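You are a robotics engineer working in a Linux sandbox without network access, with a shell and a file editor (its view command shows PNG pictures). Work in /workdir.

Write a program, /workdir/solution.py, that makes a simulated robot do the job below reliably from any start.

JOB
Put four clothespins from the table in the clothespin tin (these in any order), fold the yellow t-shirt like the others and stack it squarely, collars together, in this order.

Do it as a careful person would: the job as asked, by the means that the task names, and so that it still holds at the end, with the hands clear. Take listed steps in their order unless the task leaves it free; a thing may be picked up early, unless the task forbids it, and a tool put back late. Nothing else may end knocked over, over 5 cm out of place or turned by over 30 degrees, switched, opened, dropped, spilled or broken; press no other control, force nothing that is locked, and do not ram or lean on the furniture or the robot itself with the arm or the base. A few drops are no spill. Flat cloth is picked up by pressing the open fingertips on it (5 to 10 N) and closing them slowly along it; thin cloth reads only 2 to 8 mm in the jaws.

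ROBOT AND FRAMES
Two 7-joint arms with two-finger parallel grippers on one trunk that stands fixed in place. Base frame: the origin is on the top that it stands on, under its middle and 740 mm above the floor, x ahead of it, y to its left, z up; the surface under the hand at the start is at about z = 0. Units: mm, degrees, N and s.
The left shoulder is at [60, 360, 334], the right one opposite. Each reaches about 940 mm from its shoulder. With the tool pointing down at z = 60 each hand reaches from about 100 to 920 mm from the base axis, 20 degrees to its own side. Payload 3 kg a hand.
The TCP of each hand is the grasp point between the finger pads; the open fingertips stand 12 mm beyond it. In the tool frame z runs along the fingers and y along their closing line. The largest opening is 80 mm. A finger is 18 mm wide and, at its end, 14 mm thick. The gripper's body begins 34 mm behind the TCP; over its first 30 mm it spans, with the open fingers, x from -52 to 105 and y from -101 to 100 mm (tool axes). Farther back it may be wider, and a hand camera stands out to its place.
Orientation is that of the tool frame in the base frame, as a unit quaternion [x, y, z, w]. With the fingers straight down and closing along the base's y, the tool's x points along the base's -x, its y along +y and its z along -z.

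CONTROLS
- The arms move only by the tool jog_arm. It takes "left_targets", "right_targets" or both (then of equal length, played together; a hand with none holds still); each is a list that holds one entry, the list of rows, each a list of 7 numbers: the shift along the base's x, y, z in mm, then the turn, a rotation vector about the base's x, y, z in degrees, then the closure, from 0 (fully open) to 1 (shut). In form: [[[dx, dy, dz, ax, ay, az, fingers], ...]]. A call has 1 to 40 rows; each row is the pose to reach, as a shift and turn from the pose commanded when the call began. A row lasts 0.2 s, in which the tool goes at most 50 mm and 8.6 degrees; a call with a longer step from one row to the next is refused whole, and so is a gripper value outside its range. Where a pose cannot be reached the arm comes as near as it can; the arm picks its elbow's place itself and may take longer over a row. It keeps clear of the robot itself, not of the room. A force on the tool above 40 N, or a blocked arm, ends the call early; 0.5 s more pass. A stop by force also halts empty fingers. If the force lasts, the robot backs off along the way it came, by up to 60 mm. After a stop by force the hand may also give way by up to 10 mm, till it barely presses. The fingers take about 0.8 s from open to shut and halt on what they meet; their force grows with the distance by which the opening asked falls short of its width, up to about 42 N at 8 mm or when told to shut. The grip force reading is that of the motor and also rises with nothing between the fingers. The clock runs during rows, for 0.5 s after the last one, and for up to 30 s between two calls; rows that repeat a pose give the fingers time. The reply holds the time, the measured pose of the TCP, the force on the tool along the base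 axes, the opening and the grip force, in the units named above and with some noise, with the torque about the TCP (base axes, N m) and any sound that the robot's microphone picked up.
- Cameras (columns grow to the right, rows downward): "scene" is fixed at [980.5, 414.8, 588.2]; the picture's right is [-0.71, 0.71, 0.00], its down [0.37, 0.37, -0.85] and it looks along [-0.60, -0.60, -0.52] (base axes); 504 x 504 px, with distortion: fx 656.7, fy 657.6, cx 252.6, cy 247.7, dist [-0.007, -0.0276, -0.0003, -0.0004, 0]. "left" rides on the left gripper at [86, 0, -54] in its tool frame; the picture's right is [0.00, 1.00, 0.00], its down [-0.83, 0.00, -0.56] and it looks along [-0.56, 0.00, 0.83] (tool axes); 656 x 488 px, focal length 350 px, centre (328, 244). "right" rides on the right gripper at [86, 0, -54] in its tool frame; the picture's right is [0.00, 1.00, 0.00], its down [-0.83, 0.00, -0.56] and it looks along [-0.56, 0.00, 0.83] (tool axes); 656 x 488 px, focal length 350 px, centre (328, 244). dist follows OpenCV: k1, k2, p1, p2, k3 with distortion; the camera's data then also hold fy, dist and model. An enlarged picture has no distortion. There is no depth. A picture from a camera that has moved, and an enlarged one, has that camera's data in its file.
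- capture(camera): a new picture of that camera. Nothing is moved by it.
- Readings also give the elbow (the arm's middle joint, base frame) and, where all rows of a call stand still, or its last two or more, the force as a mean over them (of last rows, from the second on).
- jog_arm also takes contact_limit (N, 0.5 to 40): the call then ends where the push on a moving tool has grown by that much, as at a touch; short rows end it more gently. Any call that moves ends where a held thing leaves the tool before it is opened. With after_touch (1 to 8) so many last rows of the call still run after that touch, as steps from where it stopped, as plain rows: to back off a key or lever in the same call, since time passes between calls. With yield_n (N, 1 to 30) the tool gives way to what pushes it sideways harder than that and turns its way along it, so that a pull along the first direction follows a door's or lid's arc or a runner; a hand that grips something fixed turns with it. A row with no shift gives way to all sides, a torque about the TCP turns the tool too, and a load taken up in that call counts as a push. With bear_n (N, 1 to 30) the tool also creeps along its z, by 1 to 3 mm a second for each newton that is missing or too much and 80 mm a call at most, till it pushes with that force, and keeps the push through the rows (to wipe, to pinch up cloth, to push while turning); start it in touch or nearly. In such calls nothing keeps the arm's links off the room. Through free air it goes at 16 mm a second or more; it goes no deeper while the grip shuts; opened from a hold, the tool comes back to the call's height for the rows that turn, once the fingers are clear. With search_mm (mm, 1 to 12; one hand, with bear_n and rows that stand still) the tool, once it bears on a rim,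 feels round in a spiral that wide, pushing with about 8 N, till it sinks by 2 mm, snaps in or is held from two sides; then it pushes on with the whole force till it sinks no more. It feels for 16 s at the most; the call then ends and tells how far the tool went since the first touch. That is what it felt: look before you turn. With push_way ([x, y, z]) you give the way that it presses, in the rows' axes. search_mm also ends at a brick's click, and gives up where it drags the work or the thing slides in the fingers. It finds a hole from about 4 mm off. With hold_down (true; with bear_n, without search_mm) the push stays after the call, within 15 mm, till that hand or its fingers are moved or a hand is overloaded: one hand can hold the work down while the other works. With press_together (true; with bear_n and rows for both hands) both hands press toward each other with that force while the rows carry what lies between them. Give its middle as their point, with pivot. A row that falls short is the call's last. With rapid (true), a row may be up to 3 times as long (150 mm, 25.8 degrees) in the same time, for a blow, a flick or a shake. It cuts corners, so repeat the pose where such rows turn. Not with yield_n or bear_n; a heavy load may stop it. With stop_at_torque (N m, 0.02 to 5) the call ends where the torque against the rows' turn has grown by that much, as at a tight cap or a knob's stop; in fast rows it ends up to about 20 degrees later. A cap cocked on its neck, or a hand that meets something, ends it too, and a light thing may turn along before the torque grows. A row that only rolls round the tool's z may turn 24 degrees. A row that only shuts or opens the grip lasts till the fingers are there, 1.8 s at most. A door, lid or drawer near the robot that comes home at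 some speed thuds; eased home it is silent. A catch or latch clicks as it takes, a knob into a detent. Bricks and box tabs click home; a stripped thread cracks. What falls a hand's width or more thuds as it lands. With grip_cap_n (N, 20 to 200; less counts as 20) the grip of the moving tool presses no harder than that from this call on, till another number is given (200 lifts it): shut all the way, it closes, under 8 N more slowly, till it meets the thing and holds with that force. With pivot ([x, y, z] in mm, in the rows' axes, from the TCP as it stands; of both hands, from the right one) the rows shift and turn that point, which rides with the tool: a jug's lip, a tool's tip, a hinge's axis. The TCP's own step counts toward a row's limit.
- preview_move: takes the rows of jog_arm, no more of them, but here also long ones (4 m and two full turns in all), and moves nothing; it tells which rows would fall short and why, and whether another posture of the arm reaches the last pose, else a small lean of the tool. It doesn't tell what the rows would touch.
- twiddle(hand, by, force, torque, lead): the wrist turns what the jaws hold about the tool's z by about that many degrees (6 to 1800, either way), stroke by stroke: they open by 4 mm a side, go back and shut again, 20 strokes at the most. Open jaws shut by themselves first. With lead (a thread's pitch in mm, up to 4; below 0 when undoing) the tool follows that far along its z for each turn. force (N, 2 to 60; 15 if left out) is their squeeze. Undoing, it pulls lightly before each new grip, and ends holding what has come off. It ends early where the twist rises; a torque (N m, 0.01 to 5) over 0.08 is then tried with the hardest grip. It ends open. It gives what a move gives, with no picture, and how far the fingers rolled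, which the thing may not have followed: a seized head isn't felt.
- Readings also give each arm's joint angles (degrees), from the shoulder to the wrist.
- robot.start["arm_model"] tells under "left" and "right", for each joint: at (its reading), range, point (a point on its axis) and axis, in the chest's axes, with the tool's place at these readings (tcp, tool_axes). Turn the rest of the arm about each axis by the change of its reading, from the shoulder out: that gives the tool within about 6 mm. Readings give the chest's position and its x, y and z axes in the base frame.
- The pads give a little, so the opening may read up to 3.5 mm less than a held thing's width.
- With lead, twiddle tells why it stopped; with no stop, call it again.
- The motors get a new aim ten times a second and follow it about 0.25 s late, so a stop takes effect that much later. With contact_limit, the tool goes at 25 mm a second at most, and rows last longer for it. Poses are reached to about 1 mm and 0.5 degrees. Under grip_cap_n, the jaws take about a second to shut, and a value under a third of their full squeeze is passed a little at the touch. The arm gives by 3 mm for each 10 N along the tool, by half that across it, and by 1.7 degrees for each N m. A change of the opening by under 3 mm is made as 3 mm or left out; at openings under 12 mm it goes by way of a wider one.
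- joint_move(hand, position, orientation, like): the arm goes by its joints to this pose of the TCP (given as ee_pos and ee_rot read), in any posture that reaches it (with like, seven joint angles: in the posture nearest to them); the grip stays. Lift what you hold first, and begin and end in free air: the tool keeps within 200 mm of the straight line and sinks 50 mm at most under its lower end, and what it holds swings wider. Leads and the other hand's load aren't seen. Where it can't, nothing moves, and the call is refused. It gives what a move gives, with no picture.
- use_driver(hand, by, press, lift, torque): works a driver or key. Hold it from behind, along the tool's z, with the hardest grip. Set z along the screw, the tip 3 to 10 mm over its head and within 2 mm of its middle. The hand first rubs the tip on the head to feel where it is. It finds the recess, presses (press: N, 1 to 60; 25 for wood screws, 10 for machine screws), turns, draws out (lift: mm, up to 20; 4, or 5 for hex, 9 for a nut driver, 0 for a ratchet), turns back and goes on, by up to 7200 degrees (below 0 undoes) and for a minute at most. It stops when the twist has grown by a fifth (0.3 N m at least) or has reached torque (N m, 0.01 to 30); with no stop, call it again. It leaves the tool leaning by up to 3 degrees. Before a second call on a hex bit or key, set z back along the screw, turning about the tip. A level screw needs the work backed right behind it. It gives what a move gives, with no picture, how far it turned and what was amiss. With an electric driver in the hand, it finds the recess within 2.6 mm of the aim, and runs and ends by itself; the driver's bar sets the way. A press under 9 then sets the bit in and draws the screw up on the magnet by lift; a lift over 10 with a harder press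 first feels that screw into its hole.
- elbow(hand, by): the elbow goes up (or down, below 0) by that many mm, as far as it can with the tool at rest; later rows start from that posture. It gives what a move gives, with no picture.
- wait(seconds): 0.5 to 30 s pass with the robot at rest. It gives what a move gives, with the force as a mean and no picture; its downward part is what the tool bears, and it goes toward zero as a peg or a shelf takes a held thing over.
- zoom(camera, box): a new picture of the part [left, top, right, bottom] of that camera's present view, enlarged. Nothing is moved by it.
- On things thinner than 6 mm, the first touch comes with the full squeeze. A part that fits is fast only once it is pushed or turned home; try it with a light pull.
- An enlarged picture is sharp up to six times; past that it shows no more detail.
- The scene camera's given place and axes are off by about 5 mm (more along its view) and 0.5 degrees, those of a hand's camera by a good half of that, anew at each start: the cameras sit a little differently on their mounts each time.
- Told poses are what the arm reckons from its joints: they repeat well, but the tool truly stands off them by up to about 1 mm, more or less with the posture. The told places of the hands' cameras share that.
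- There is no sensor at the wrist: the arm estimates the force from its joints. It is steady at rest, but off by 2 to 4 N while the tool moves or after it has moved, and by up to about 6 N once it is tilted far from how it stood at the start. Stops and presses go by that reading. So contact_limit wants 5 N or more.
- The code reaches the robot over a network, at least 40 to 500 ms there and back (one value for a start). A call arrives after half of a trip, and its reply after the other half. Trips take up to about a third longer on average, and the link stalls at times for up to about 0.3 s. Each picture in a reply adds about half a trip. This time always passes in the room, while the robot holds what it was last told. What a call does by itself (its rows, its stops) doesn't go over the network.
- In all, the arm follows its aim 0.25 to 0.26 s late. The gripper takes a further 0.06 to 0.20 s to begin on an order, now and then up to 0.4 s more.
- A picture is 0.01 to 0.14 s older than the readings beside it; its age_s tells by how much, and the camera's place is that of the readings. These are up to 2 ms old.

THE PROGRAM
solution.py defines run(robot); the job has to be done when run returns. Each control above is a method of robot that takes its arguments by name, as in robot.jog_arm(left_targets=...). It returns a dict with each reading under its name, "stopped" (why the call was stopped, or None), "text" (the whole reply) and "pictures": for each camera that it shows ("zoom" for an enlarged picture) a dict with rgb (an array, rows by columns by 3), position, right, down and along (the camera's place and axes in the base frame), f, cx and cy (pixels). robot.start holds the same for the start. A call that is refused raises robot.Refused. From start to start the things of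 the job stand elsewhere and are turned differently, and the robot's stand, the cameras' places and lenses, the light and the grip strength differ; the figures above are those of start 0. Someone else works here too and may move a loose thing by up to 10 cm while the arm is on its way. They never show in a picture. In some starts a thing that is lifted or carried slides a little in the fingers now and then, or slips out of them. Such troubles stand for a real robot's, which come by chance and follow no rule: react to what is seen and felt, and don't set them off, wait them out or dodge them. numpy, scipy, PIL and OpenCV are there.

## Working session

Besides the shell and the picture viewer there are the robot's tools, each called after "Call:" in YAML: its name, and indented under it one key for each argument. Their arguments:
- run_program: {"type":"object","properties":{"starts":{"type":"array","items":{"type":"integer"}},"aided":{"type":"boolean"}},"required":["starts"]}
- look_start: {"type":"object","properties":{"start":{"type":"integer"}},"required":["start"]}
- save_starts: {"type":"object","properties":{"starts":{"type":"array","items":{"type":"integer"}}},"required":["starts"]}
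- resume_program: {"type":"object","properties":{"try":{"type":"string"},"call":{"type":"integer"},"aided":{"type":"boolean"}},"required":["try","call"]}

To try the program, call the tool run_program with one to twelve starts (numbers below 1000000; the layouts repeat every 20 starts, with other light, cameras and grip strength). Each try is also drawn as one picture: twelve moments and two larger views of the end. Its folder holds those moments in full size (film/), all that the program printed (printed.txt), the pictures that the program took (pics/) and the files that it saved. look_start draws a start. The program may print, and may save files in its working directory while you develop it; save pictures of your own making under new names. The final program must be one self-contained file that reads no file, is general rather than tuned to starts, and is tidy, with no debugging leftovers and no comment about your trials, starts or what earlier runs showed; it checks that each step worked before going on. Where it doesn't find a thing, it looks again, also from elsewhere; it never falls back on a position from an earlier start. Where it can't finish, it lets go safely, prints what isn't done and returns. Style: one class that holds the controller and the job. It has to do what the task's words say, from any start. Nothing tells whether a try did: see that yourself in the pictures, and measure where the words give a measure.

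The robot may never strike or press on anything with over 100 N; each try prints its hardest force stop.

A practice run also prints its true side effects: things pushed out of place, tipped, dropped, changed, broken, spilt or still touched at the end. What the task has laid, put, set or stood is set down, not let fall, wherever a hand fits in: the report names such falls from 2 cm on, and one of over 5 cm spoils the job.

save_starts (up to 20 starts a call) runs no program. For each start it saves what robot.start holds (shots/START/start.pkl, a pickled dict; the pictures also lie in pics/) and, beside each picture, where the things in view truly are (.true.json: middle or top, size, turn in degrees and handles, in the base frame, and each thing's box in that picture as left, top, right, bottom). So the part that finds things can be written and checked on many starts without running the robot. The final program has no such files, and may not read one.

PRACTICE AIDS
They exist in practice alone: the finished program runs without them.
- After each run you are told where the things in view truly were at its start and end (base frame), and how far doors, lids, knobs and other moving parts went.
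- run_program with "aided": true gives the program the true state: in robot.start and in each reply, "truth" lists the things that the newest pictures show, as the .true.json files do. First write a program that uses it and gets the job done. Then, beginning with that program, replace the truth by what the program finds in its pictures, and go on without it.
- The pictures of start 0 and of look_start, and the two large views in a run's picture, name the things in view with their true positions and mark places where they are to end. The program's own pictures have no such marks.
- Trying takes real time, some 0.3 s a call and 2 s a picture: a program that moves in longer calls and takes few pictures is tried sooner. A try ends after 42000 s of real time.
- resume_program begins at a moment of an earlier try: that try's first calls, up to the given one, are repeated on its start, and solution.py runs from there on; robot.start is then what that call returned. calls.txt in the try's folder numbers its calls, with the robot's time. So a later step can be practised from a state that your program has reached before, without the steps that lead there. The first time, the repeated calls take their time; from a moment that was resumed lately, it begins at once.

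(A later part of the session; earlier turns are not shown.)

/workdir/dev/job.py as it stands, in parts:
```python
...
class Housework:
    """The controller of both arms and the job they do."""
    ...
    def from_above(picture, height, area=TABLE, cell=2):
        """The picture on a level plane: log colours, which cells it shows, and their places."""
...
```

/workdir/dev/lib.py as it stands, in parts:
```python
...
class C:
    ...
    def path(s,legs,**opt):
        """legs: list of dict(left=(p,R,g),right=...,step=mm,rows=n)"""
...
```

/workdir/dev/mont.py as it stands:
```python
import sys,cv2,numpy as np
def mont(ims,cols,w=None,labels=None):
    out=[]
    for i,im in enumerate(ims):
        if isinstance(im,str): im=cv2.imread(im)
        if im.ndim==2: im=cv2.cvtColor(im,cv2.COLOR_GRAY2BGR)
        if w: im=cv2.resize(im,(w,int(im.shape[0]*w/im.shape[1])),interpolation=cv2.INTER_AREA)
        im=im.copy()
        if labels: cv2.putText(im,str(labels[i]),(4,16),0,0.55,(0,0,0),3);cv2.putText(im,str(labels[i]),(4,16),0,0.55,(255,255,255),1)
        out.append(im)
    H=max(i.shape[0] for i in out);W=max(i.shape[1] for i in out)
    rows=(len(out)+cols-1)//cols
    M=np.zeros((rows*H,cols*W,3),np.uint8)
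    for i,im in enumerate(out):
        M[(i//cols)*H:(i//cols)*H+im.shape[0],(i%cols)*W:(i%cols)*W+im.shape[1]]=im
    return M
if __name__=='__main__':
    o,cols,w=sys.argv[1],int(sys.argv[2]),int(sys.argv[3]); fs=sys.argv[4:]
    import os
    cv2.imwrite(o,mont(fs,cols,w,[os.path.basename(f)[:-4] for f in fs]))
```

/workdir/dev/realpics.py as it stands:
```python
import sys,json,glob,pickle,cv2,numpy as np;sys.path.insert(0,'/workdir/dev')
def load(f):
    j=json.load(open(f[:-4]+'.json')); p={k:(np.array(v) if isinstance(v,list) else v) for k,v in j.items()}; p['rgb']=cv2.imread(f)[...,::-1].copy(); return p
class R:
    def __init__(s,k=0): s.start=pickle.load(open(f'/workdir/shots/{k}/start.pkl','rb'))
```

Call:
run_program:
  starts: [0,1,3,5]
  aided: true

```text
start 0: the program crashed; ended at 192 s after 80 calls; force stops 0; side effects: pin tin was pushed out of place; picture: runs/008_start0/film.png
truly, at the start (base frame, mm): clothespin middle [655.0, -132.0, 8.0], turned 17.0 degrees; clothespin middle [638.0, -238.0, 8.0], turned -6.0 degrees; clothespin middle [636.0, -195.0, 8.0], turned 4.0 degrees; clothespin middle [468.0, -126.0, 8.0], turned 98.0 degrees; yellow t-shirt middle [491.0, 170.0, 34.0], its own corners (two of the hem, then the upper outer ends) [[499.0, 208.0, 2.0], [512.0, 151.0, 2.0], [503.0, 71.0, 1.0], [435.0, 207.0, 1.0]], the middle of its top edge [492.0, 132.0, 54.0], 18% lying open; clothespin tin middle [392.0, -165.0, 25.0], turned 89.0 degrees; folded blue t-shirt middle [486.0, 478.0, 31.0], turned 67.0 degrees; folded green t-shirt middle [477.0, 474.0, 10.0], turned 65.0 degrees
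truly, at the end (base frame, mm): clothespin middle [347.0, -330.0, 12.0], turned 180.0 degrees; pin tin top [345.0, -359.0, 4.0], turned -180.0 degrees; clothespin middle [346.0, -368.0, 12.0], turned 180.0 degrees; clothespin middle [347.0, -330.0, 28.0], turned 179.0 degrees; clothespin middle [346.0, -371.0, 28.0], turned 179.0 degrees; yellow t-shirt middle [582.0, 35.0, 6.0], its own corners (two of the hem, then the upper outer ends) [[432.0, -174.0, 5.0], [695.0, -198.0, 13.0], [599.0, 117.0, 9.0], [382.0, 148.0, 12.0]], the middle of its top edge [626.0, 223.0, 2.0], 78% lying open; clothespin tin middle [345.0, -359.0, 25.0], turned -180.0 degrees
4.] R[ 690. -186.  107.] w40.1 F[1. 1. 1.] j[-17.  42.  36. 102. -33.  47. -55.]  
#78 overview jog_arm real15 t=187.3 12r  L[536.  70. 506.] w40.0 F[1. 0. 3.] j[  9.  18.  22.  68.   6. 115.  34.] R[ 390. -389.  290.] w40.1 F[1. 1. 1.] j[-36. -42.  31. 159.  23.  61. -84.]  
#79 overview capture real3 own [[432, -174, 5], [695, -198, 13], [599, 117, 9], [382, 148, 12]] neck [626.0, 223.0, 2.0] open 0.78 {'centre': [582.0, 35.0, 6.0], 'corners': [[695.0, -198.0, 13.0], [694.0, 220.0, 14.0], [374.0, 141.0, 10.0], [422.0, -175.0, 2.0]], 'top_z': 34.0}
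== laid: area 118k ink 3728 x 368.0..712.0 y -204.0..240.0
#80 pinch jog_arm real18 t=191.4 17r  L[480. -70. 244.] w37.0 F[-0.  2.  2.] j[ 20.  19.  26. 107.  -2.  62.  42.] R[ 580. -251.  153.] w37.1 F[0. 1. 0.] j[-51.  29.  63. 129. -38.  44. -98.]  left hand out of reach, approached as far as the arm can: row 10 (row 10: the arm would meet the other arm; short by 22.0 mm and 1.0 degrees)
Traceback (most recent call last):
  File "solution.py", line 695, in run
    Exp(Logged(robot)).run()
    ~~~~~~~~~~~~~~~~~~~~~~^^
  File "solution.py", line 675, in run
    self.both(self.inside(cloth, self.own[0]), self.inside(cloth, self.own[1]))
    ~~~~~~~~~^^^^^^^^^^^^^^^^^^^^^^^^^^^^^^^^^^^^^^^^^^^^^^^^^^^^^^^^^^^^^^^^^^
  File "solution.py", line 578, in both
    if self.pinch_pair(a, b): return True
       ~~~~~~~~~~~~~~~^^^^^^
  File "solution.py", line 493, in pinch_pair
    return self.pinch({'left': (left, heading - 180), 'right': (right, heading)}, height, opening)
           ~~~~~~~~~~^^^^^^^^^^^^^^^^^^^^^^^^^^^^^^^^^^^^^^^^^^^^^^^^^^^^^^^^^^^^^^^^^^^^^^^^^^^^^
  File "solution.py", line 425, in pinch
    self.move({hand: dict(at=(*at, height + 85), yaw=yaw, pitch=0, opening=opening)
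    ~~~~~~~~~^^^^^^^^^^^^^^^^^^^^^^^^^^^^^^^^^^^^^^^^^^^^^^^^^^^^^^^^^^^^^^^^^^^^^^
  File "solution.py", line 139, in move
    raise RuntimeError('a move fell short: %s' % self.now['stopped'])
RuntimeError: a move fell short: None

start 1: the program crashed; ended at 343 s after 159 calls; force stops 2, the hardest at 54 N; side effects: apple tee is still touched; picture: runs/008_start1/film.png
truly, at the start (base frame, mm): clothespin middle [606.0, -206.0, 8.0], turned -1.0 degrees; pin tin top [383.0, -157.0, 4.0], turned 93.0 degrees; clothespin middle [637.0, -244.0, 8.0], turned 4.0 degrees; clothespin middle [605.0, -65.0, 8.0], turned -11.0 degrees; clothespin middle [506.0, -245.0, 8.0], turned 66.0 degrees; yellow t-shirt middle [501.0, 173.0, 34.0], its own corners (two of the hem, then the upper outer ends) [[432.0, 173.0, 2.0], [489.0, 173.0, 1.0], [530.0, 79.0, 1.0], [442.0, 255.0, 5.0]], the middle of its top edge [592.0, 168.0, 2.0], 21% lying open; clothespin tin middle [383.0, -157.0, 25.0], turned 93.0 degrees
truly, at the end (base frame, mm): clothespin middle [400.0, -157.0, 12.0], turned 93.0 degrees; pin tin top [387.0, -155.0, 4.0], turned 97.0 degrees; clothespin middle [399.0, -154.0, 28.0], turned 89.0 degrees; clothespin middle [379.0, -157.0, 12.0], turned 91.0 degrees; clothespin middle [381.0, -154.0, 28.0], turned 86.0 degrees; yellow t-shirt middle [502.0, -42.0, 17.0], its own corners (two of the hem, then the upper outer ends) [[327.0, 120.0, 48.0], [340.0, -82.0, 67.0], [652.0, -185.0, 2.0], [620.0, 150.0, 9.0]], the middle of its top edge [685.0, -69.0, 20.0], 66% lying open; clothespin tin middle [387.0, -155.0, 25.0], turned 97.0 degrees; folded green t-shirt middle [485.0, 520.0, 10.0], turned 115.0 degrees; baking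 tray middle [502.0, -245.0, -308.0], turned 90.0 degrees; enamel tray middle [165.0, -245.0, -306.0], turned 90.0 degrees; folded blue t-shirt middle [491.0, 524.0, 31.0], turned 118.0 degrees
[423. 161.  14.] w3.0 F[ 0. -0.  5.] j[ 28.  23.   0. 150.  -0.   7. -54.] R[444. -20.  15.] w4.1 F[ 1. -1.  7.] j[ 17.  33.  20. 131. -33.  20. -32.]  stops so far: 1, the hardest at 40 N
#157 lay jog_arm real75 t=335.7 10r  L[448. 102. 427.] w2.8 F[-1. -1. -2.] j[ 30. -17.   4. 123.   1.  74. -57.] R[449. -82. 427.] w4.1 F[ 1. -2. -1.] j[  1. -18.  31. 121.   9.  75. -62.]  stops so far: 1, the hardest at 40 N
#158 lay jog_arm real44 t=337.2 2r {'contact_limit': 5} L[448. 114. 427.] w2.8 F[-1. -3. -2.] j[ 29. -18.   3. 124.   1.  74. -58.] R[449. -93. 427.] w4.1 F[-0.  2. -1.] j[  1. -19.  30. 122.  10.  75. -64.] stopped in row 1 (left hand): the force on the tool changed by as much as was asked; the commanded pose now lies on the row's line, as far along as the tool got stops so far: 1, the hardest at 40 N | stopped in row 1 (left hand): the force on the tool changed by as much as was asked; the commanded pose now lies on the row's line, as far along as the tool got
#159 lay jog_arm real169 t=342.7 25r  L[332. 106.  52.] w2.8 F[ 1.  1. -2.] j[ 39.  12.   3. 160.  -6.   8. -42.] R[339. -83.  65.] w3.9 F[ 2. -0.  7.] j[ 16.  12.  24. 156. -25.  14. -26.] stopped in row 25 (right hand): the force on the tool passed its limit at 54 N (the readings are from after the stop); the commanded pose is now the measured one stops so far: 2, the hardest at 54 N | stopped in row 25 (right hand): the force on the tool passed its limit at 54 N (the readings are from after the stop); the commanded pose is now the measured one
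Traceback (most recent call last):
  File "solution.py", line 695, in run
    Exp(Logged(robot)).run()
    ~~~~~~~~~~~~~~~~~~~~~~^^
  File "solution.py", line 677, in run
    self.lay(430, -1, 320 if span < 280 else 0)
    ~~~~~~~~^^^^^^^^^^^^^^^^^^^^^^^^^^^^^^^^^^^
  File "solution.py", line 511, in lay
    self.move(*(self.pair(x, height, span) for x, height in path))
    ~~~~~~~~~^^^^^^^^^^^^^^^^^^^^^^^^^^^^^^^^^^^^^^^^^^^^^^^^^^^^^
  File "solution.py", line 139, in move
    raise RuntimeError('a move fell short: %s' % self.now['stopped'])
RuntimeError: a move fell short: stopped in row 25 (right hand): the force on the tool passed its limit at 54 N (the readings are from after the stop); the commanded pose is now the measured one

start 3: the program crashed; ended at 326 s after 118 calls; force stops 0; side effects: pin tin was pushed out of place; picture: runs/008_start3/film.png
truly, at the start (base frame, mm): clothespin middle [641.0, -240.0, 8.0], turned -7.0 degrees; pin tin top [379.0, -204.0, 4.0], turned 67.0 degrees; clothespin middle [647.0, -148.0, 8.0], turned 12.0 degrees; clothespin middle [630.0, -196.0, 8.0], turned 6.0 degrees; clothespin middle [512.0, -199.0, 8.0], turned 108.0 degrees; yellow t-shirt middle [489.0, 167.0, 34.0], its own corners (two of the hem, then the upper outer ends) [[558.0, 167.0, 2.0], [501.0, 167.0, 1.0], [460.0, 261.0, 1.0], [548.0, 85.0, 5.0]], the middle of its top edge [398.0, 172.0, 2.0], 21% lying open; clothespin tin middle [379.0, -204.0, 25.0], turned 67.0 degrees
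truly, at the end (base frame, mm): clothespin middle [345.0, -361.0, 12.0], turned 0.0 degrees; pin tin top [346.0, -349.0, 4.0], turned 0.0 degrees; clothespin middle [346.0, -325.0, 12.0], turned 1.0 degrees; clothespin middle [346.0, -360.0, 28.0], turned 1.0 degrees; clothespin middle [347.0, -341.0, 12.0], turned 0.0 degrees; yellow t-shirt middle [548.0, 23.0, 9.0], its own corners (two of the hem, then the upper outer ends) [[327.0, -37.0, 28.0], [332.0, 50.0, 17.0], [636.0, 89.0, 36.0], [640.0, 7.0, 11.0]], the middle of its top edge [745.0, 16.0, 1.0], 50% lying open; clothespin tin middle [346.0, -349.0, 25.0], turned 0.0 degrees
0, 15.0], [325.0, -127.0, 2.0], [672.0, -187.0, 7.0]], 'top_z': 44.0}
== side: area 108k ink 0 x 312.0..734.0 y -208.0..120.0
side -1 {'right': (np.float64(315.97851472533426), np.float64(191.02344331408952)), 'left': (18, np.float64(121.79739469046189))}
#114 pinch jog_arm real29 t=306.1 17r  L[ 350. -104.   20.] w36.7 F[-1. -1.  0.] j[ 44.  34.  12. 125. -17.  23.  70.] R[ 647. -175.   20.] w34.3 F[ 1. -2. -0.] j[  -3.   43.   20.  109.  -26.   32. -145.]  
#115 pinch jog_arm real256 t=313.9 6r {'bear_n': 7} L[ 350. -105.   15.] w4.1 F[-1. -1.  7.] j[ 45.  35.  12. 124. -18.  22.  70.] R[ 649. -175.   15.] w4.3 F[ 0. -0.  6.] j[  -3.   44.   20.  109.  -26.   32. -145.]  
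#116 carry_over jog_arm real70 t=316.8 10r  L[351. -40.  25.] w4.1 F[ 0. -2.  0.] j[ 40.  28.  11. 136. -17.  18.  66.] R[649.  25.  25.] w4.3 F[-1. -2. -0.] j[  15.   55.   22.   86.  -26.   45. -132.]  
#117 carry_over jog_arm real243 t=323.2 3r  L[350. -40. 111.] w40.0 F[-1. -1. -1.] j[ 35.  15.  18. 139.  -9.  28.  60.] R[649.  25. 111.] w40.5 F[-2. -2. -1.] j[  12.   46.   26.   88.  -23.   51. -133.]  
#118 overview jog_arm real11 t=325.9 15r  L[379. -23. 172.] w40.0 F[-0. -1. -1.] j[ 29.   8.  20. 135.   1.  40.  48.] R[597. -57. 147.] w40.5 F[-1. -2.  0.] j[-30.  56.  70. 108. -60.  64. -91.]  left hand out of reach, approached as far as the arm can: row 3 (row 3: the arm would meet the other arm; short by 21.0 mm and 1.0 degrees)
Traceback (most recent call last):
  File "solution.py", line 695, in run
    Exp(Logged(robot)).run()
    ~~~~~~~~~~~~~~~~~~~~~~^^
  File "solution.py", line 687, in run
    self.stack(self.fold(cloth), os.getcwd()[-1] in '03')
               ~~~~~~~~~^^^^^^^
  File "solution.py", line 621, in fold
    cloth, _ = self.see('side'); L = np.c_[(cloth - o) @ a, (cloth - o) @ b]
               ~~~~~~~~^^^^^^^^
  File "solution.py", line 563, in see
    picture = self.overview()
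  File "solution.py", line 411, in overview
    self.move({'left': self.camera_at((480, 70, 590), 24), 'right': self.aside('right')})
    ~~~~~~~~~^^^^^^^^^^^^^^^^^^^^^^^^^^^^^^^^^^^^^^^^^^^^^^^^^^^^^^^^^^^^^^^^^^^^^^^^^^^^
  File "solution.py", line 139, in move
    raise RuntimeError('a move fell short: %s' % self.now['stopped'])
RuntimeError: a move fell short: None

start 5: the program crashed; ended at 198 s after 93 calls; force stops 0; side effects: pin tin was pushed out of place; picture: runs/008_start5/film.png
truly, at the start (base frame, mm): clothespin middle [647.0, -223.0, 8.0], turned -14.0 degrees; pin tin top [377.0, -223.0, 4.0], turned 110.0 degrees; clothespin middle [653.0, -123.0, 8.0], turned 9.0 degrees; clothespin middle [509.0, -146.0, 8.0], turned 88.0 degrees; clothespin middle [658.0, -166.0, 8.0], turned 3.0 degrees; yellow t-shirt middle [499.0, 170.0, 34.0], its own corners (two of the hem, then the upper outer ends) [[491.0, 132.0, 2.0], [478.0, 189.0, 2.0], [487.0, 269.0, 1.0], [555.0, 133.0, 1.0]], the middle of its top edge [498.0, 208.0, 54.0], 18% lying open; clothespin tin middle [377.0, -223.0, 25.0], turned 110.0 degrees; folded blue t-shirt middle [489.0, 493.0, 31.0], turned 119.0 degrees
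truly, at the end (base frame, mm): clothespin middle [342.0, -334.0, 12.0], turned -180.0 degrees; pin tin top [344.0, -349.0, 4.0], turned -180.0 degrees; clothespin middle [342.0, -353.0, 12.0], turned -179.0 degrees; clothespin middle [342.0, -344.0, 28.0], turned 178.0 degrees; clothespin middle [342.0, -360.0, 28.0], turned 178.0 degrees; yellow t-shirt middle [577.0, 46.0, 5.0], its own corners (two of the hem, then the upper outer ends) [[421.0, -172.0, 2.0], [689.0, -173.0, 9.0], [607.0, 161.0, 9.0], [372.0, 163.0, 7.0]], the middle of its top edge [625.0, 230.0, 2.0], 80% lying open; clothespin tin middle [344.0, -349.0, 25.0], turned -180.0 degrees
690. -188.  106.] w39.8 F[ 1. -0. -1.] j[-15.  41.  34. 102. -31.  46. -55.]  
#91 overview jog_arm real19 t=193.5 12r  L[536.  69. 506.] w40.3 F[-2.  1.  1.] j[  7.  19.  26.  68.   5. 115.  34.] R[ 390. -390.  289.] w39.8 F[-0.  0.  0.] j[-33. -41.  27. 159.  20.  60. -82.]  
#92 overview capture real2 own [[421, -172, 2], [689, -173, 9], [607, 161, 9], [372, 163, 7]] neck [625.0, 230.0, 2.0] open 0.8 {'centre': [577.0, 46.0, 5.0], 'corners': [[720.0, 214.0, 5.0], [372.0, 163.0, 7.0], [410.0, -169.0, 5.0], [696.0, -189.0, 12.0]], 'top_z': 25.0}
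== laid: area 123k ink 3356 x 362.0..724.0 y -194.0..244.0
#93 pinch jog_arm real23 t=197.6 17r  L[474. -68. 244.] w37.4 F[-1.  2.  1.] j[ 16.  19.  31. 108.  -4.  61.  47.] R[ 576. -237.  153.] w36.7 F[ 0. -1.  0.] j[-58.  42.  73. 127. -54.  53. -90.]  left hand out of reach, approached as far as the arm can: row 10 (row 10: the arm would meet the other arm; short by 23.0 mm and 1.0 degrees)
Traceback (most recent call last):
  File "solution.py", line 695, in run
    Exp(Logged(robot)).run()
    ~~~~~~~~~~~~~~~~~~~~~~^^
  File "solution.py", line 675, in run
    self.both(self.inside(cloth, self.own[0]), self.inside(cloth, self.own[1]))
    ~~~~~~~~~^^^^^^^^^^^^^^^^^^^^^^^^^^^^^^^^^^^^^^^^^^^^^^^^^^^^^^^^^^^^^^^^^^
  File "solution.py", line 578, in both
    if self.pinch_pair(a, b): return True
       ~~~~~~~~~~~~~~~^^^^^^
  File "solution.py", line 493, in pinch_pair
    return self.pinch({'left': (left, heading - 180), 'right': (right, heading)}, height, opening)
           ~~~~~~~~~~^^^^^^^^^^^^^^^^^^^^^^^^^^^^^^^^^^^^^^^^^^^^^^^^^^^^^^^^^^^^^^^^^^^^^^^^^^^^^
  File "solution.py", line 425, in pinch
    self.move({hand: dict(at=(*at, height + 85), yaw=yaw, pitch=0, opening=opening)
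    ~~~~~~~~~^^^^^^^^^^^^^^^^^^^^^^^^^^^^^^^^^^^^^^^^^^^^^^^^^^^^^^^^^^^^^^^^^^^^^^
  File "solution.py", line 139, in move
    raise RuntimeError('a move fell short: %s' % self.now['stopped'])
RuntimeError: a move fell short: None
```

```bash
cd /workdir; for k in 0 1 3 5; do echo "--- $k"; grep -v '^#' runs/008_start$k/printed.txt | cut -c1-200; grep '^#' runs/008_start$k/printed.txt | tail -1 | cut -c1-80; done
```

```text
--- 0
filled True
parked True (array([ 390., -166.]), np.float64(92.0)) (array([ 344., -360.]), np.float64(1.0))
pile None
== heap: area 28k ink 0 x 382.0..590.0 y 66.0..270.0
== diagonal: area 75k ink 0 x 464.0..708.0 y -226.0..268.0
== laid: area 118k ink 3728 x 368.0..712.0 y -204.0..240.0
Traceback (most recent call last):
  File "solution.py", line 695, in run
    Exp(Logged(robot)).run()
    ~~~~~~~~~~~~~~~~~~~~~~^^
  File "solution.py", line 675, in run
    self.both(self.inside(cloth, self.own[0]), self.inside(cloth, self.own[1]))
    ~~~~~~~~~^^^^^^^^^^^^^^^^^^^^^^^^^^^^^^^^^^^^^^^^^^^^^^^^^^^^^^^^^^^^^^^^^^
  File "solution.py", line 578, in both
    if self.pinch_pair(a, b): return True
       ~~~~~~~~~~~~~~~^^^^^^
  File "solution.py", line 493, in pinch_pair
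    return self.pinch({'left': (left, heading - 180), 'right': (right, heading)}, height, opening)
           ~~~~~~~~~~^^^^^^^^^^^^^^^^^^^^^^^^^^^^^^^^^^^^^^^^^^^^^^^^^^^^^^^^^^^^^^^^^^^^^^^^^^^^^
  File "solution.py", line 425, in pinch
    self.move({hand: dict(at=(*at, height + 85), yaw=yaw, pitch=0, opening=opening)
    ~~~~~~~~~^^^^^^^^^^^^^^^^^^^^^^^^^^^^^^^^^^^^^^^^^^^^^^^^^^^^^^^^^^^^^^^^^^^^^^
  File "solution.py", line 139, in move
    raise RuntimeError('a move fell short: %s' % self.now['stopped'])
RuntimeError: a move fell short: None
#80 pinch jog_arm real18 t=191.4 17r  L[480. -70. 244.] w37.0 F[-0.  2.  2.] j[ 
--- 1
Clothespins: a move fell short: stopped in row 1 (right hand): the force on the tool passed its limit at 40 N (the readings are from after the stop); the commanded pose is now the measured one
filled False
parked False (array([ 392., -154.]), np.float64(93.0)) (array([ 392., -166.]), np.float64(93.0))
pile None
== heap: area 30k ink 1148 x 392.0..598.0 y 66.0..278.0
== diagonal: area 104k ink 0 x 398.0..704.0 y -246.0..278.0
== laid: area 101k ink 2116 x 394.0..726.0 y -256.0..222.0
Traceback (most recent call last):
  File "solution.py", line 695, in run
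    Exp(Logged(robot)).run()
    ~~~~~~~~~~~~~~~~~~~~~~^^
  File "solution.py", line 677, in run
    self.lay(430, -1, 320 if span < 280 else 0)
    ~~~~~~~~^^^^^^^^^^^^^^^^^^^^^^^^^^^^^^^^^^^
  File "solution.py", line 511, in lay
    self.move(*(self.pair(x, height, span) for x, height in path))
    ~~~~~~~~~^^^^^^^^^^^^^^^^^^^^^^^^^^^^^^^^^^^^^^^^^^^^^^^^^^^^^
  File "solution.py", line 139, in move
    raise RuntimeError('a move fell short: %s' % self.now['stopped'])
RuntimeError: a move fell short: stopped in row 25 (right hand): the force on the tool passed its limit at 54 N (the readings are from after the stop); the commanded pose is now the measured one
#159 lay jog_arm real169 t=342.7 25r  L[332. 106.  52.] w2.8 F[ 1.  1. -2.] j[ 3
--- 3
filled True
parked True (array([ 376., -204.]), np.float64(67.0)) (array([ 348., -348.]), np.float64(0.0))
pile None
== heap: area 30k ink 572 x 384.0..588.0 y 64.0..276.0
== diagonal: area 92k ink 3824 x 416.0..708.0 y -246.0..270.0
== laid: area 108k ink 0 x 376.0..732.0 y -224.0..214.0
== hem lay: area 141k ink 0 x 230.0..668.0 y -188.0..236.0
== shoulder lay: area 137k ink 0 x 320.0..734.0 y -204.0..230.0
frame [334.  18.] -0.5473952508777505 length 400.97851472533426
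side 1 {'left': (np.float64(315.97851472533426), np.float64(162.99606005662073)), 'right': (18, np.float64(138.28390339673572))}
== side: area 108k ink 0 x 312.0..734.0 y -208.0..120.0
side -1 {'right': (np.float64(315.97851472533426), np.float64(191.02344331408952)), 'left': (18, np.float64(121.79739469046189))}
Traceback (most recent call last):
  File "solution.py", line 695, in run
    Exp(Logged(robot)).run()
    ~~~~~~~~~~~~~~~~~~~~~~^^
  File "solution.py", line 687, in run
    self.stack(self.fold(cloth), os.getcwd()[-1] in '03')
               ~~~~~~~~~^^^^^^^
  File "solution.py", line 621, in fold
    cloth, _ = self.see('side'); L = np.c_[(cloth - o) @ a, (cloth - o) @ b]
               ~~~~~~~~^^^^^^^^
  File "solution.py", line 563, in see
    picture = self.overview()
  File "solution.py", line 411, in overview
    self.move({'left': self.camera_at((480, 70, 590), 24), 'right': self.aside('right')})
    ~~~~~~~~~^^^^^^^^^^^^^^^^^^^^^^^^^^^^^^^^^^^^^^^^^^^^^^^^^^^^^^^^^^^^^^^^^^^^^^^^^^^^
  File "solution.py", line 139, in move
    raise RuntimeError('a move fell short: %s' % self.now['stopped'])
RuntimeError: a move fell short: None
#118 overview jog_arm real11 t=325.9 15r  L[379. -23. 172.] w40.0 F[-0. -1. -1.]
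--- 5
filled True
parked False (array([ 376., -224.]), np.float64(112.0)) (array([ 342., -350.]), np.float64(0.0))
pile (array([480., 492.]), np.float64(210.0))
== heap: area 28k ink 0 x 390.0..602.0 y 68.0..272.0
== diagonal: area 78k ink 0 x 468.0..714.0 y -244.0..266.0
== laid: area 123k ink 3356 x 362.0..724.0 y -194.0..244.0
Traceback (most recent call last):
  File "solution.py", line 695, in run
    Exp(Logged(robot)).run()
    ~~~~~~~~~~~~~~~~~~~~~~^^
  File "solution.py", line 675, in run
    self.both(self.inside(cloth, self.own[0]), self.inside(cloth, self.own[1]))
    ~~~~~~~~~^^^^^^^^^^^^^^^^^^^^^^^^^^^^^^^^^^^^^^^^^^^^^^^^^^^^^^^^^^^^^^^^^^
  File "solution.py", line 578, in both
    if self.pinch_pair(a, b): return True
       ~~~~~~~~~~~~~~~^^^^^^
  File "solution.py", line 493, in pinch_pair
    return self.pinch({'left': (left, heading - 180), 'right': (right, heading)}, height, opening)
           ~~~~~~~~~~^^^^^^^^^^^^^^^^^^^^^^^^^^^^^^^^^^^^^^^^^^^^^^^^^^^^^^^^^^^^^^^^^^^^^^^^^^^^^
  File "solution.py", line 425, in pinch
    self.move({hand: dict(at=(*at, height + 85), yaw=yaw, pitch=0, opening=opening)
    ~~~~~~~~~^^^^^^^^^^^^^^^^^^^^^^^^^^^^^^^^^^^^^^^^^^^^^^^^^^^^^^^^^^^^^^^^^^^^^^
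  File "solution.py", line 139, in move
    raise RuntimeError('a move fell short: %s' % self.now['stopped'])
RuntimeError: a move fell short: None
#93 pinch jog_arm real23 t=197.6 17r  L[474. -68. 244.] w37.4 F[-1.  2.  1.] j[ 
```

```bash
cd /workdir
rm -f /tmp/a.png; python3 - <<'E'
import sys,glob,cv2;sys.path.insert(0,'dev')
from mont import mont
ims=[];n=[]
for k in (0,5,1,3):
    fs=sorted(glob.glob(f'runs/008_start{k}/pics/*.png')); 
    import json
    keep=[f for f in fs if 'zoom' not in f and not f.split('/')[-1].startswith('000') and json.load(open(f[:-4]+'.json'))['position'][2]>440]
    i0=[i for i,f in enumerate(keep) if 'left' in f][0]
    for f in keep[i0:]: ims.append(cv2.imread(f)[:350]); n.append(f'{k}:'+f.split('/')[-1][:-4])
cv2.imwrite('/tmp/a.png',mont(ims,6,328,n))
E
```

```text
(no output)
```

View /tmp/a.png

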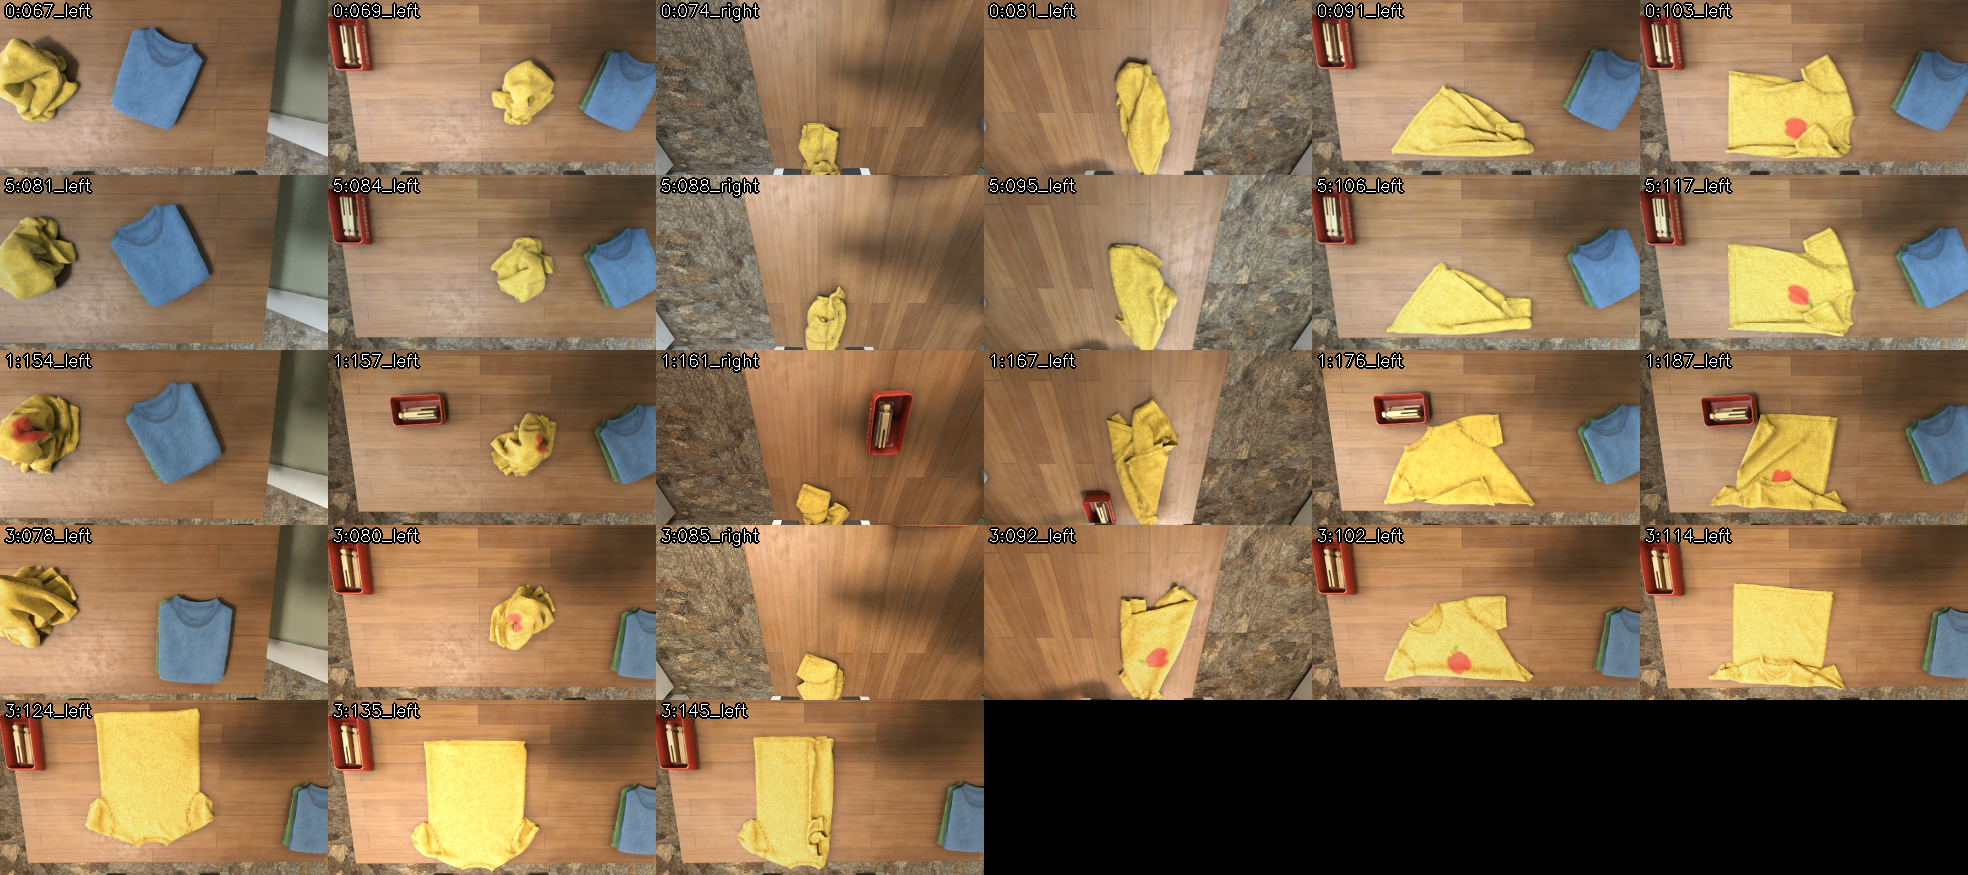

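```bash
cd /workdir; grep '^#' runs/008_start3/printed.txt | sed -E "s/ jog_arm//; s/\{'centre.*//; s/ F\[[^]]*\]//g; s/\. / /g; s/\.\]/]/g; s/ +/ /g" | cut -c1-170 | sed -n '3,14p;52,117p'
```

```text
#3 take_pin real23 t=7.7 14r R[ 508 -200 104] w30.0 j[ -0 13 18 142 -10 25 -82] 
#4 take_pin capture real4 own [[558, 167, 2], [501, 167, 1], [460, 261, 1], [548, 85, 5]] neck [398.0, 172.0, 2.0] open 0.21 
#5 take_pin real8 t=9.7 2r R[ 512 -198 35] w30.0 j[ 4 25 12 139 -18 17 -75] 
#6 take_pin real9 t=11.3 1r {'contact_limit': 8} R[ 512 -199 18] w30.0 j[ 6 28 11 138 -20 15 -74] 
#7 take_pin real10 t=12.8 1r {'grip_cap_n': 200} R[ 512 -199 18] w0.0 j[ 6 28 11 138 -20 15 -74] 
#8 take_pin real12 t=14.7 3r R[ 512 -199 90] w30.0 j[ -1 16 19 141 -12 24 -80] 
#9 survey_pins real20 t=18.6 14r L[390 390 290] w79.9 j[ 11 -38 -17 160 -12 58 -56] R[ 571 -150 416] w30.0 j[ 6 15 16 85 5 103 22] 
#10 survey_pins capture real3 own [[558, 167, 2], [501, 167, 1], [460, 261, 1], [548, 85, 5]] neck [398.0, 172.0, 2.0] open 0.21 
#11 take_pin real16 t=24.0 14r R[ 483 -248 105] w30.0 j[ -4 8 18 150 -7 22 -89] 
#12 take_pin capture real3 own [[558, 167, 2], [501, 167, 1], [460, 261, 1], [548, 85, 5]] neck [398.0, 172.0, 2.0] open 0.21 
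#13 take_pin real4 t=26.1 2r R[ 486 -245 34] w30.0 j[ 1 22 11 146 -18 13 -82] 
#14 take_pin real3 t=27.7 1r {'contact_limit': 8} R[ 487 -246 18] w30.0 j[ 2 25 9 145 -19 11 -80] 
#52 survey_pins capture real4 own [[558, 167, 2], [501, 167, 1], [460, 261, 1], [548, 85, 5]] neck [398.0, 172.0, 2.0] open 0.21 
#53 slide_tin real16 t=97.1 10r R[ 346 -169 68] w24.4 j[ -6 7 34 164 -26 10 -15] 
#54 slide_tin real4 t=98.8 1r {'contact_limit': 8} R[ 347 -170 48] w24.4 j[ 0 13 24 162 -37 8 -7] 
#55 slide_tin real6 t=100.3 1r R[ 347 -170 48] w2.7 j[ 0 13 24 162 -37 8 -7] 
#56 slide_tin real22 t=104.1 13r R[ 365 -310 46] w23.7 j[ -5 9 8 169 -21 3 24] 
#57 slide_tin real6 t=106.2 6r R[ 457 -310 246] w23.7 j[-13 -5 19 135 4 73 3] 
#58 slide_tin capture real3 own [[558, 167, 2], [501, 167, 1], [460, 261, 1], [548, 85, 5]] neck [398.0, 172.0, 2.0] open 0.21 
#59 pile_look real8 t=109.7 8r L[566 499 396] w79.9 j[ 4 10 -19 94 -3 100 -15] R[ 390 -389 290] w23.7 j[ -7 -37 2 160 1 57 -66] 
#60 pile_look capture real3 own [[558, 167, 2], [501, 167, 1], [460, 261, 1], [548, 85, 5]] neck [398.0, 172.0, 2.0] open 0.21 
#61 overview real11 t=114.5 10r L[537 72 506] w79.9 j[ 25 17 1 68 12 116 30] R[ 390 -390 290] w23.7 j[ -7 -37 2 160 1 57 -66] 
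#62 overview capture real3 own [[558, 167, 2], [501, 167, 1], [460, 261, 1], [548, 85, 5]] neck [398.0, 172.0, 2.0] open 0.21 
#63 hold_longest real90 t=121.0 12r L[486 165 75] w5.5 j[ 27 17 -2 143 1 20 24] 
#64 lay_strip real252 t=128.4 32r L[559 285 27] w4.8 j[ 8 28 0 134 0 18 -82] R[ 560 -220 400] w23.7 j[ 7 -7 8 117 1 70 -75] 
#65 lay_strip capture real14 own [[590, 92, 8], [565, 188, 26], [552, 184, 1], [593, 38, 8]] neck [509.0, 100.0, 15.0] open 0.24 
#66 pinch real184 t=132.3 12r R[592 47 20] w35.6 j[ 27 48 12 96 -14 37 -44] 
#67 pinch real418 t=140.2 6r {'bear_n': 7} R[593 48 14] w3.6 j[ 27 49 12 96 -14 37 -44] 
#68 hold_longest real83 t=142.2 3r L[559 285 110] w39.8 j[ 8 15 1 136 -0 28 -82] 
#69 lay_strip real230 t=150.1 31r L[561 220 400] w39.8 j[ 12 -7 4 117 1 71 -75] R[ 559 -286 22] w3.5 j[ 2 29 5 134 -9 18 -75] 
#70 lay_strip capture real16 own [[585, -36, 2], [635, 185, 13], [544, 137, 1], [559, -294, 13]] neck [524.0, -88.0, 2.0] open 0.47 
#71 pinch real147 t=155.0 10r L[632 168 21] w35.7 j[ 14 39 4 113 -6 28 -67] 
#72 pinch real198 t=162.2 6r {'bear_n': 7} L[633 168 15] w2.9 j[ 14 40 4 113 -6 27 -67] 
#73 lay real88 t=166.1 11r L[448 239 326] w2.9 j[ 8 -24 8 144 4 60 -76] R[ 451 -220 330] w3.5 j[ 8 -23 11 143 5 60 -74] 
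#74 lay real64 t=168.4 1r {'contact_limit': 5} L[450 255 330] w2.9 j[ 7 -25 7 145 4 60 -78] R[ 450 -234 329] w3.5 j[ 8 -24 10 144 5 60 -76] 
#75 lay real146 t=173.5 20r L[689 255 22] w2.8 j[ 4 43 5 105 -7 32 -76] R[ 690 -235 22] w3.4 j[ 4 44 8 104 -10 33 -72] 
#76 lay real28 t=175.4 3r L[690 255 107] w39.8 j[ 3 33 6 107 -6 40 -77] R[ 690 -235 107] w40.5 j[ 2 34 10 106 -8 40 -73] 
#77 overview real8 t=178.8 12r L[536 70 506] w39.8 j[ 21 17 7 68 10 116 31] R[ 390 -390 290] w40.5 j[ -8 -37 3 160 2 57 -67] 
#78 overview capture real2 own [[486, 43, 2], [690, 267, 15], [424, 154, 10], [699, -242, 11]] neck [486.0, -96.0, 2.0] open 0.64 
#79 open_up zoom real3 
#80 pinch real28 t=183.9 12r L[439 124 19] w36.8 j[ 25 24 5 145 -11 11 -14] R[ 688 -227 20] w33.5 j[ 4 44 9 103 -11 34 -106] 
#81 pinch real244 t=191.8 6r {'bear_n': 7} L[440 124 15] w3.4 j[ 25 26 5 144 -12 10 -14] R[ 690 -227 14] w4.3 j[ 3 45 9 103 -11 32 -107] 
#82 lay real99 t=194.9 10r L[449 226 367] w2.9 j[ 15 -25 4 139 1 66 -72] R[ 448 -205 364] w4.3 j[ 6 -25 14 138 7 66 -74] 
#83 lay real86 t=196.8 1r {'contact_limit': 5} L[450 250 369] w3.1 j[ 14 -27 2 140 1 66 -75] R[ 451 -231 370] w4.3 j[ 5 -26 12 139 6 67 -77] 
#84 lay real110 t=201.9 21r L[690 251 22] w2.9 j[ 9 43 0 104 -0 33 -80] R[ 690 -230 23] w4.2 j[ 2 44 10 103 -12 34 -70] 
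#85 lay real51 t=204.8 3r L[691 251 107] w40.0 j[ 9 33 1 107 -1 40 -80] R[ 689 -231 106] w40.2 j[ 0 34 12 106 -10 40 -72] 
#86 overview real20 t=208.9 12r L[537 71 506] w40.0 j[ 26 18 0 68 12 116 30] R[ 390 -390 290] w40.2 j[-10 -37 5 160 4 57 -68] 
#87 overview capture real5 own [[381, -147, 2], [418, 167, 7], [725, 212, 14], [684, -253, 11]] neck [633.0, -20.0, 7.0] open 0.74 
#88 pinch real93 t=215.3 15r L[428 142 20] w37.1 j[ 28 23 2 148 -4 9 -63] R[ 399 -133 20] w37.2 j[ 18 22 10 151 -27 8 -30] 
#89 pinch real174 t=223.2 6r {'bear_n': 7} L[429 142 15] w4.1 j[ 28 24 2 148 -4 8 -63] R[ 399 -132 14] w3.5 j[ 20 23 8 150 -28 8 -29] 
#90 lay real74 t=226.3 10r L[449 148 428] w3.6 j[ 24 -21 4 126 2 75 -63] R[ 450 -129 428] w3.1 j[ 4 -21 23 125 9 75 -66] 
#91 lay real39 t=228.3 1r {'contact_limit': 5} L[450 167 429] w3.6 j[ 23 -23 3 128 1 75 -65] R[ 450 -146 430] w2.9 j[ 4 -23 21 126 8 75 -68] stopped in row 1 (right hand)
#92 lay real114 t=234.2 24r L[264 160 22] w3.8 j[ 45 14 -2 172 -4 -7 -42] R[ 265 -140 21] w3.1 j[ 46 16 -8 168 -34 -4 -18] 
#93 lay real22 t=236.5 3r L[264 159 107] w39.8 j[ 39 -11 7 173 4 23 -48] R[ 265 -140 107] w40.0 j[ 24 -11 29 173 17 19 -54] 
#94 overview real8 t=240.1 12r L[538 70 506] w39.8 j[ 26 18 1 67 12 117 30] R[ 390 -390 290] w40.0 j[-31 -41 26 159 19 60 -81] 
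#95 overview capture real2 own [[261, -140, 2], [257, 174, 9], [584, 232, 12], [603, -185, 10]] neck [657.0, 30.0, 2.0] open 0.92 
#96 run zoom real2 
#97 pinch real29 t=245.7 14r L[602 156 19] w33.7 j[ 16 37 4 118 -6 25 -63] R[ 612 -112 20] w37.1 j[ -8 46 31 110 -40 35 -42] 
#98 pinch real221 t=253.3 6r {'bear_n': 7} L[603 156 15] w3.5 j[ 16 37 4 118 -6 25 -63] R[ 613 -112 15] w3.8 j[ -7 46 31 110 -41 35 -42] 
#99 lay real99 t=256.2 10r L[449 145 401] w3.4 j[ 17 -21 11 130 4 70 -64] R[ 448 -124 402] w3.6 j[-22 -28 46 127 20 74 -76] 
#100 lay real190 t=262.4 21r L[690 144 22] w3.4 j[ 11 47 8 97 -10 36 -65] R[ 692 -124 23] w3.6 j[-10 56 36 93 -42 46 -46] 
#101 lay real25 t=265.1 3r L[690 144 106] w40.5 j[ 10 37 10 100 -9 44 -66] R[ 690 -125 105] w39.8 j[-15 48 41 96 -38 51 -48] 
#102 overview real10 t=269.2 12r L[537 70 505] w40.5 j[ 21 18 7 67 10 116 31] R[ 390 -389 290] w39.8 j[-42 -45 36 159 28 63 -88] 
#103 raise_elbows elbow real7 t=270.9 {'hand': 'right', 'by': 200} R[ 390 -390 290] w39.8 j[-22 -39 17 160 13 58 -75] right hand out of reach, approached as far as the ar
#104 overview capture real3 own [[332, -139, 2], [335, 175, 8], [611, 229, 12], [641, -200, 2]] neck [749.0, 17.0, -1.0] open 0.92 
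#105 run zoom real4 
#106 pinch real28 t=278.2 21r L[641 168 122] w37.4 j[ 0 30 20 112 -24 43 -130] R[355 109 103] w36.7 j[-71 -35 129 124 43 41 25] 
#107 pinch real23 t=280.5 4r L[650 178 21] w34.4 j[ -4 43 21 109 -27 33 -146] R[353 156 21] w36.7 j[-78 -49 139 112 52 40 29] 
#108 pinch real224 t=288.6 6r {'bear_n': 7} L[652 177 15] w2.7 j[ -4 44 21 108 -27 32 -146] R[353 156 15] w4.5 j[-79 -50 140 111 52 39 28] 
#109 carry_over real102 t=291.9 8r L[648 33 24] w2.7 j[ 9 50 23 95 -27 41 -136] R[352 60 25] w2.2 j[-77 -41 138 128 56 32 18] 
#110 carry_over real59 t=293.9 3r L[649 32 114] w39.8 j[ 6 41 27 97 -24 48 -137] R[351 59 112] w40.3 j[-66 -30 124 133 42 38 26] 
#111 overview real34 t=299.0 21r L[547 67 471] w39.8 j[ 16 17 14 74 7 108 16] R[ 387 -351 275] w40.3 j[-18 -39 21 162 16 56 -65] 
#112 overview real6 t=300.4 2r L[537 71 506] w39.8 j[ 17 18 12 68 8 116 32] R[ 390 -390 290] w40.3 j[-20 -38 15 160 11 58 -74] 
#113 overview capture real3 own [[325, -127, 2], [335, 66, 17], [641, 82, 36], [639, -201, 3]] neck [747.0, 19.0, -2.0] open 0.73 
#114 pinch real29 t=306.1 17r L[ 350 -104 20] w36.7 j[ 44 34 12 125 -17 23 70] R[ 647 -175 20] w34.3 j[ -3 43 20 109 -26 32 -145] 
#115 pinch real256 t=313.9 6r {'bear_n': 7} L[ 350 -105 15] w4.1 j[ 45 35 12 124 -18 22 70] R[ 649 -175 15] w4.3 j[ -3 44 20 109 -26 32 -145] 
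#116 carry_over real70 t=316.8 10r L[351 -40 25] w4.1 j[ 40 28 11 136 -17 18 66] R[649 25 25] w4.3 j[ 15 55 22 86 -26 45 -132] 
#117 carry_over real243 t=323.2 3r L[350 -40 111] w40.0 j[ 35 15 18 139 -9 28 60] R[649 25 111] w40.5 j[ 12 46 26 88 -23 51 -133] 
```

```bash
cd /workdir; cat > /tmp/t4.py <<'E'
import sys;sys.path.insert(0,'/workdir/dev')
from realpics import *
import job
from mont import mont
ims=[]
for f in ['0/pics/103','5/pics/117','3/pics/102','3/pics/124','3/pics/135','3/pics/145']:
    p=load(f'runs/008_start{f}_left.png'); c,seen,g=job.Housework.from_above(p,4,(200,760,-280,300),1)
    im=np.uint8(np.exp(c)-6)[...,::-1].copy()
    for x in range(200,760,50):
        for y in range(-250,300,50): cv2.circle(im,(y+280,x-200),1,(255,0,0),-1)
    ims.append(im)
cv2.imwrite('/tmp/a.png',mont(ims,3,580,['']*6))
E
rm /tmp/a.png; python3 /tmp/t4.py
```

```text
(no output)
```

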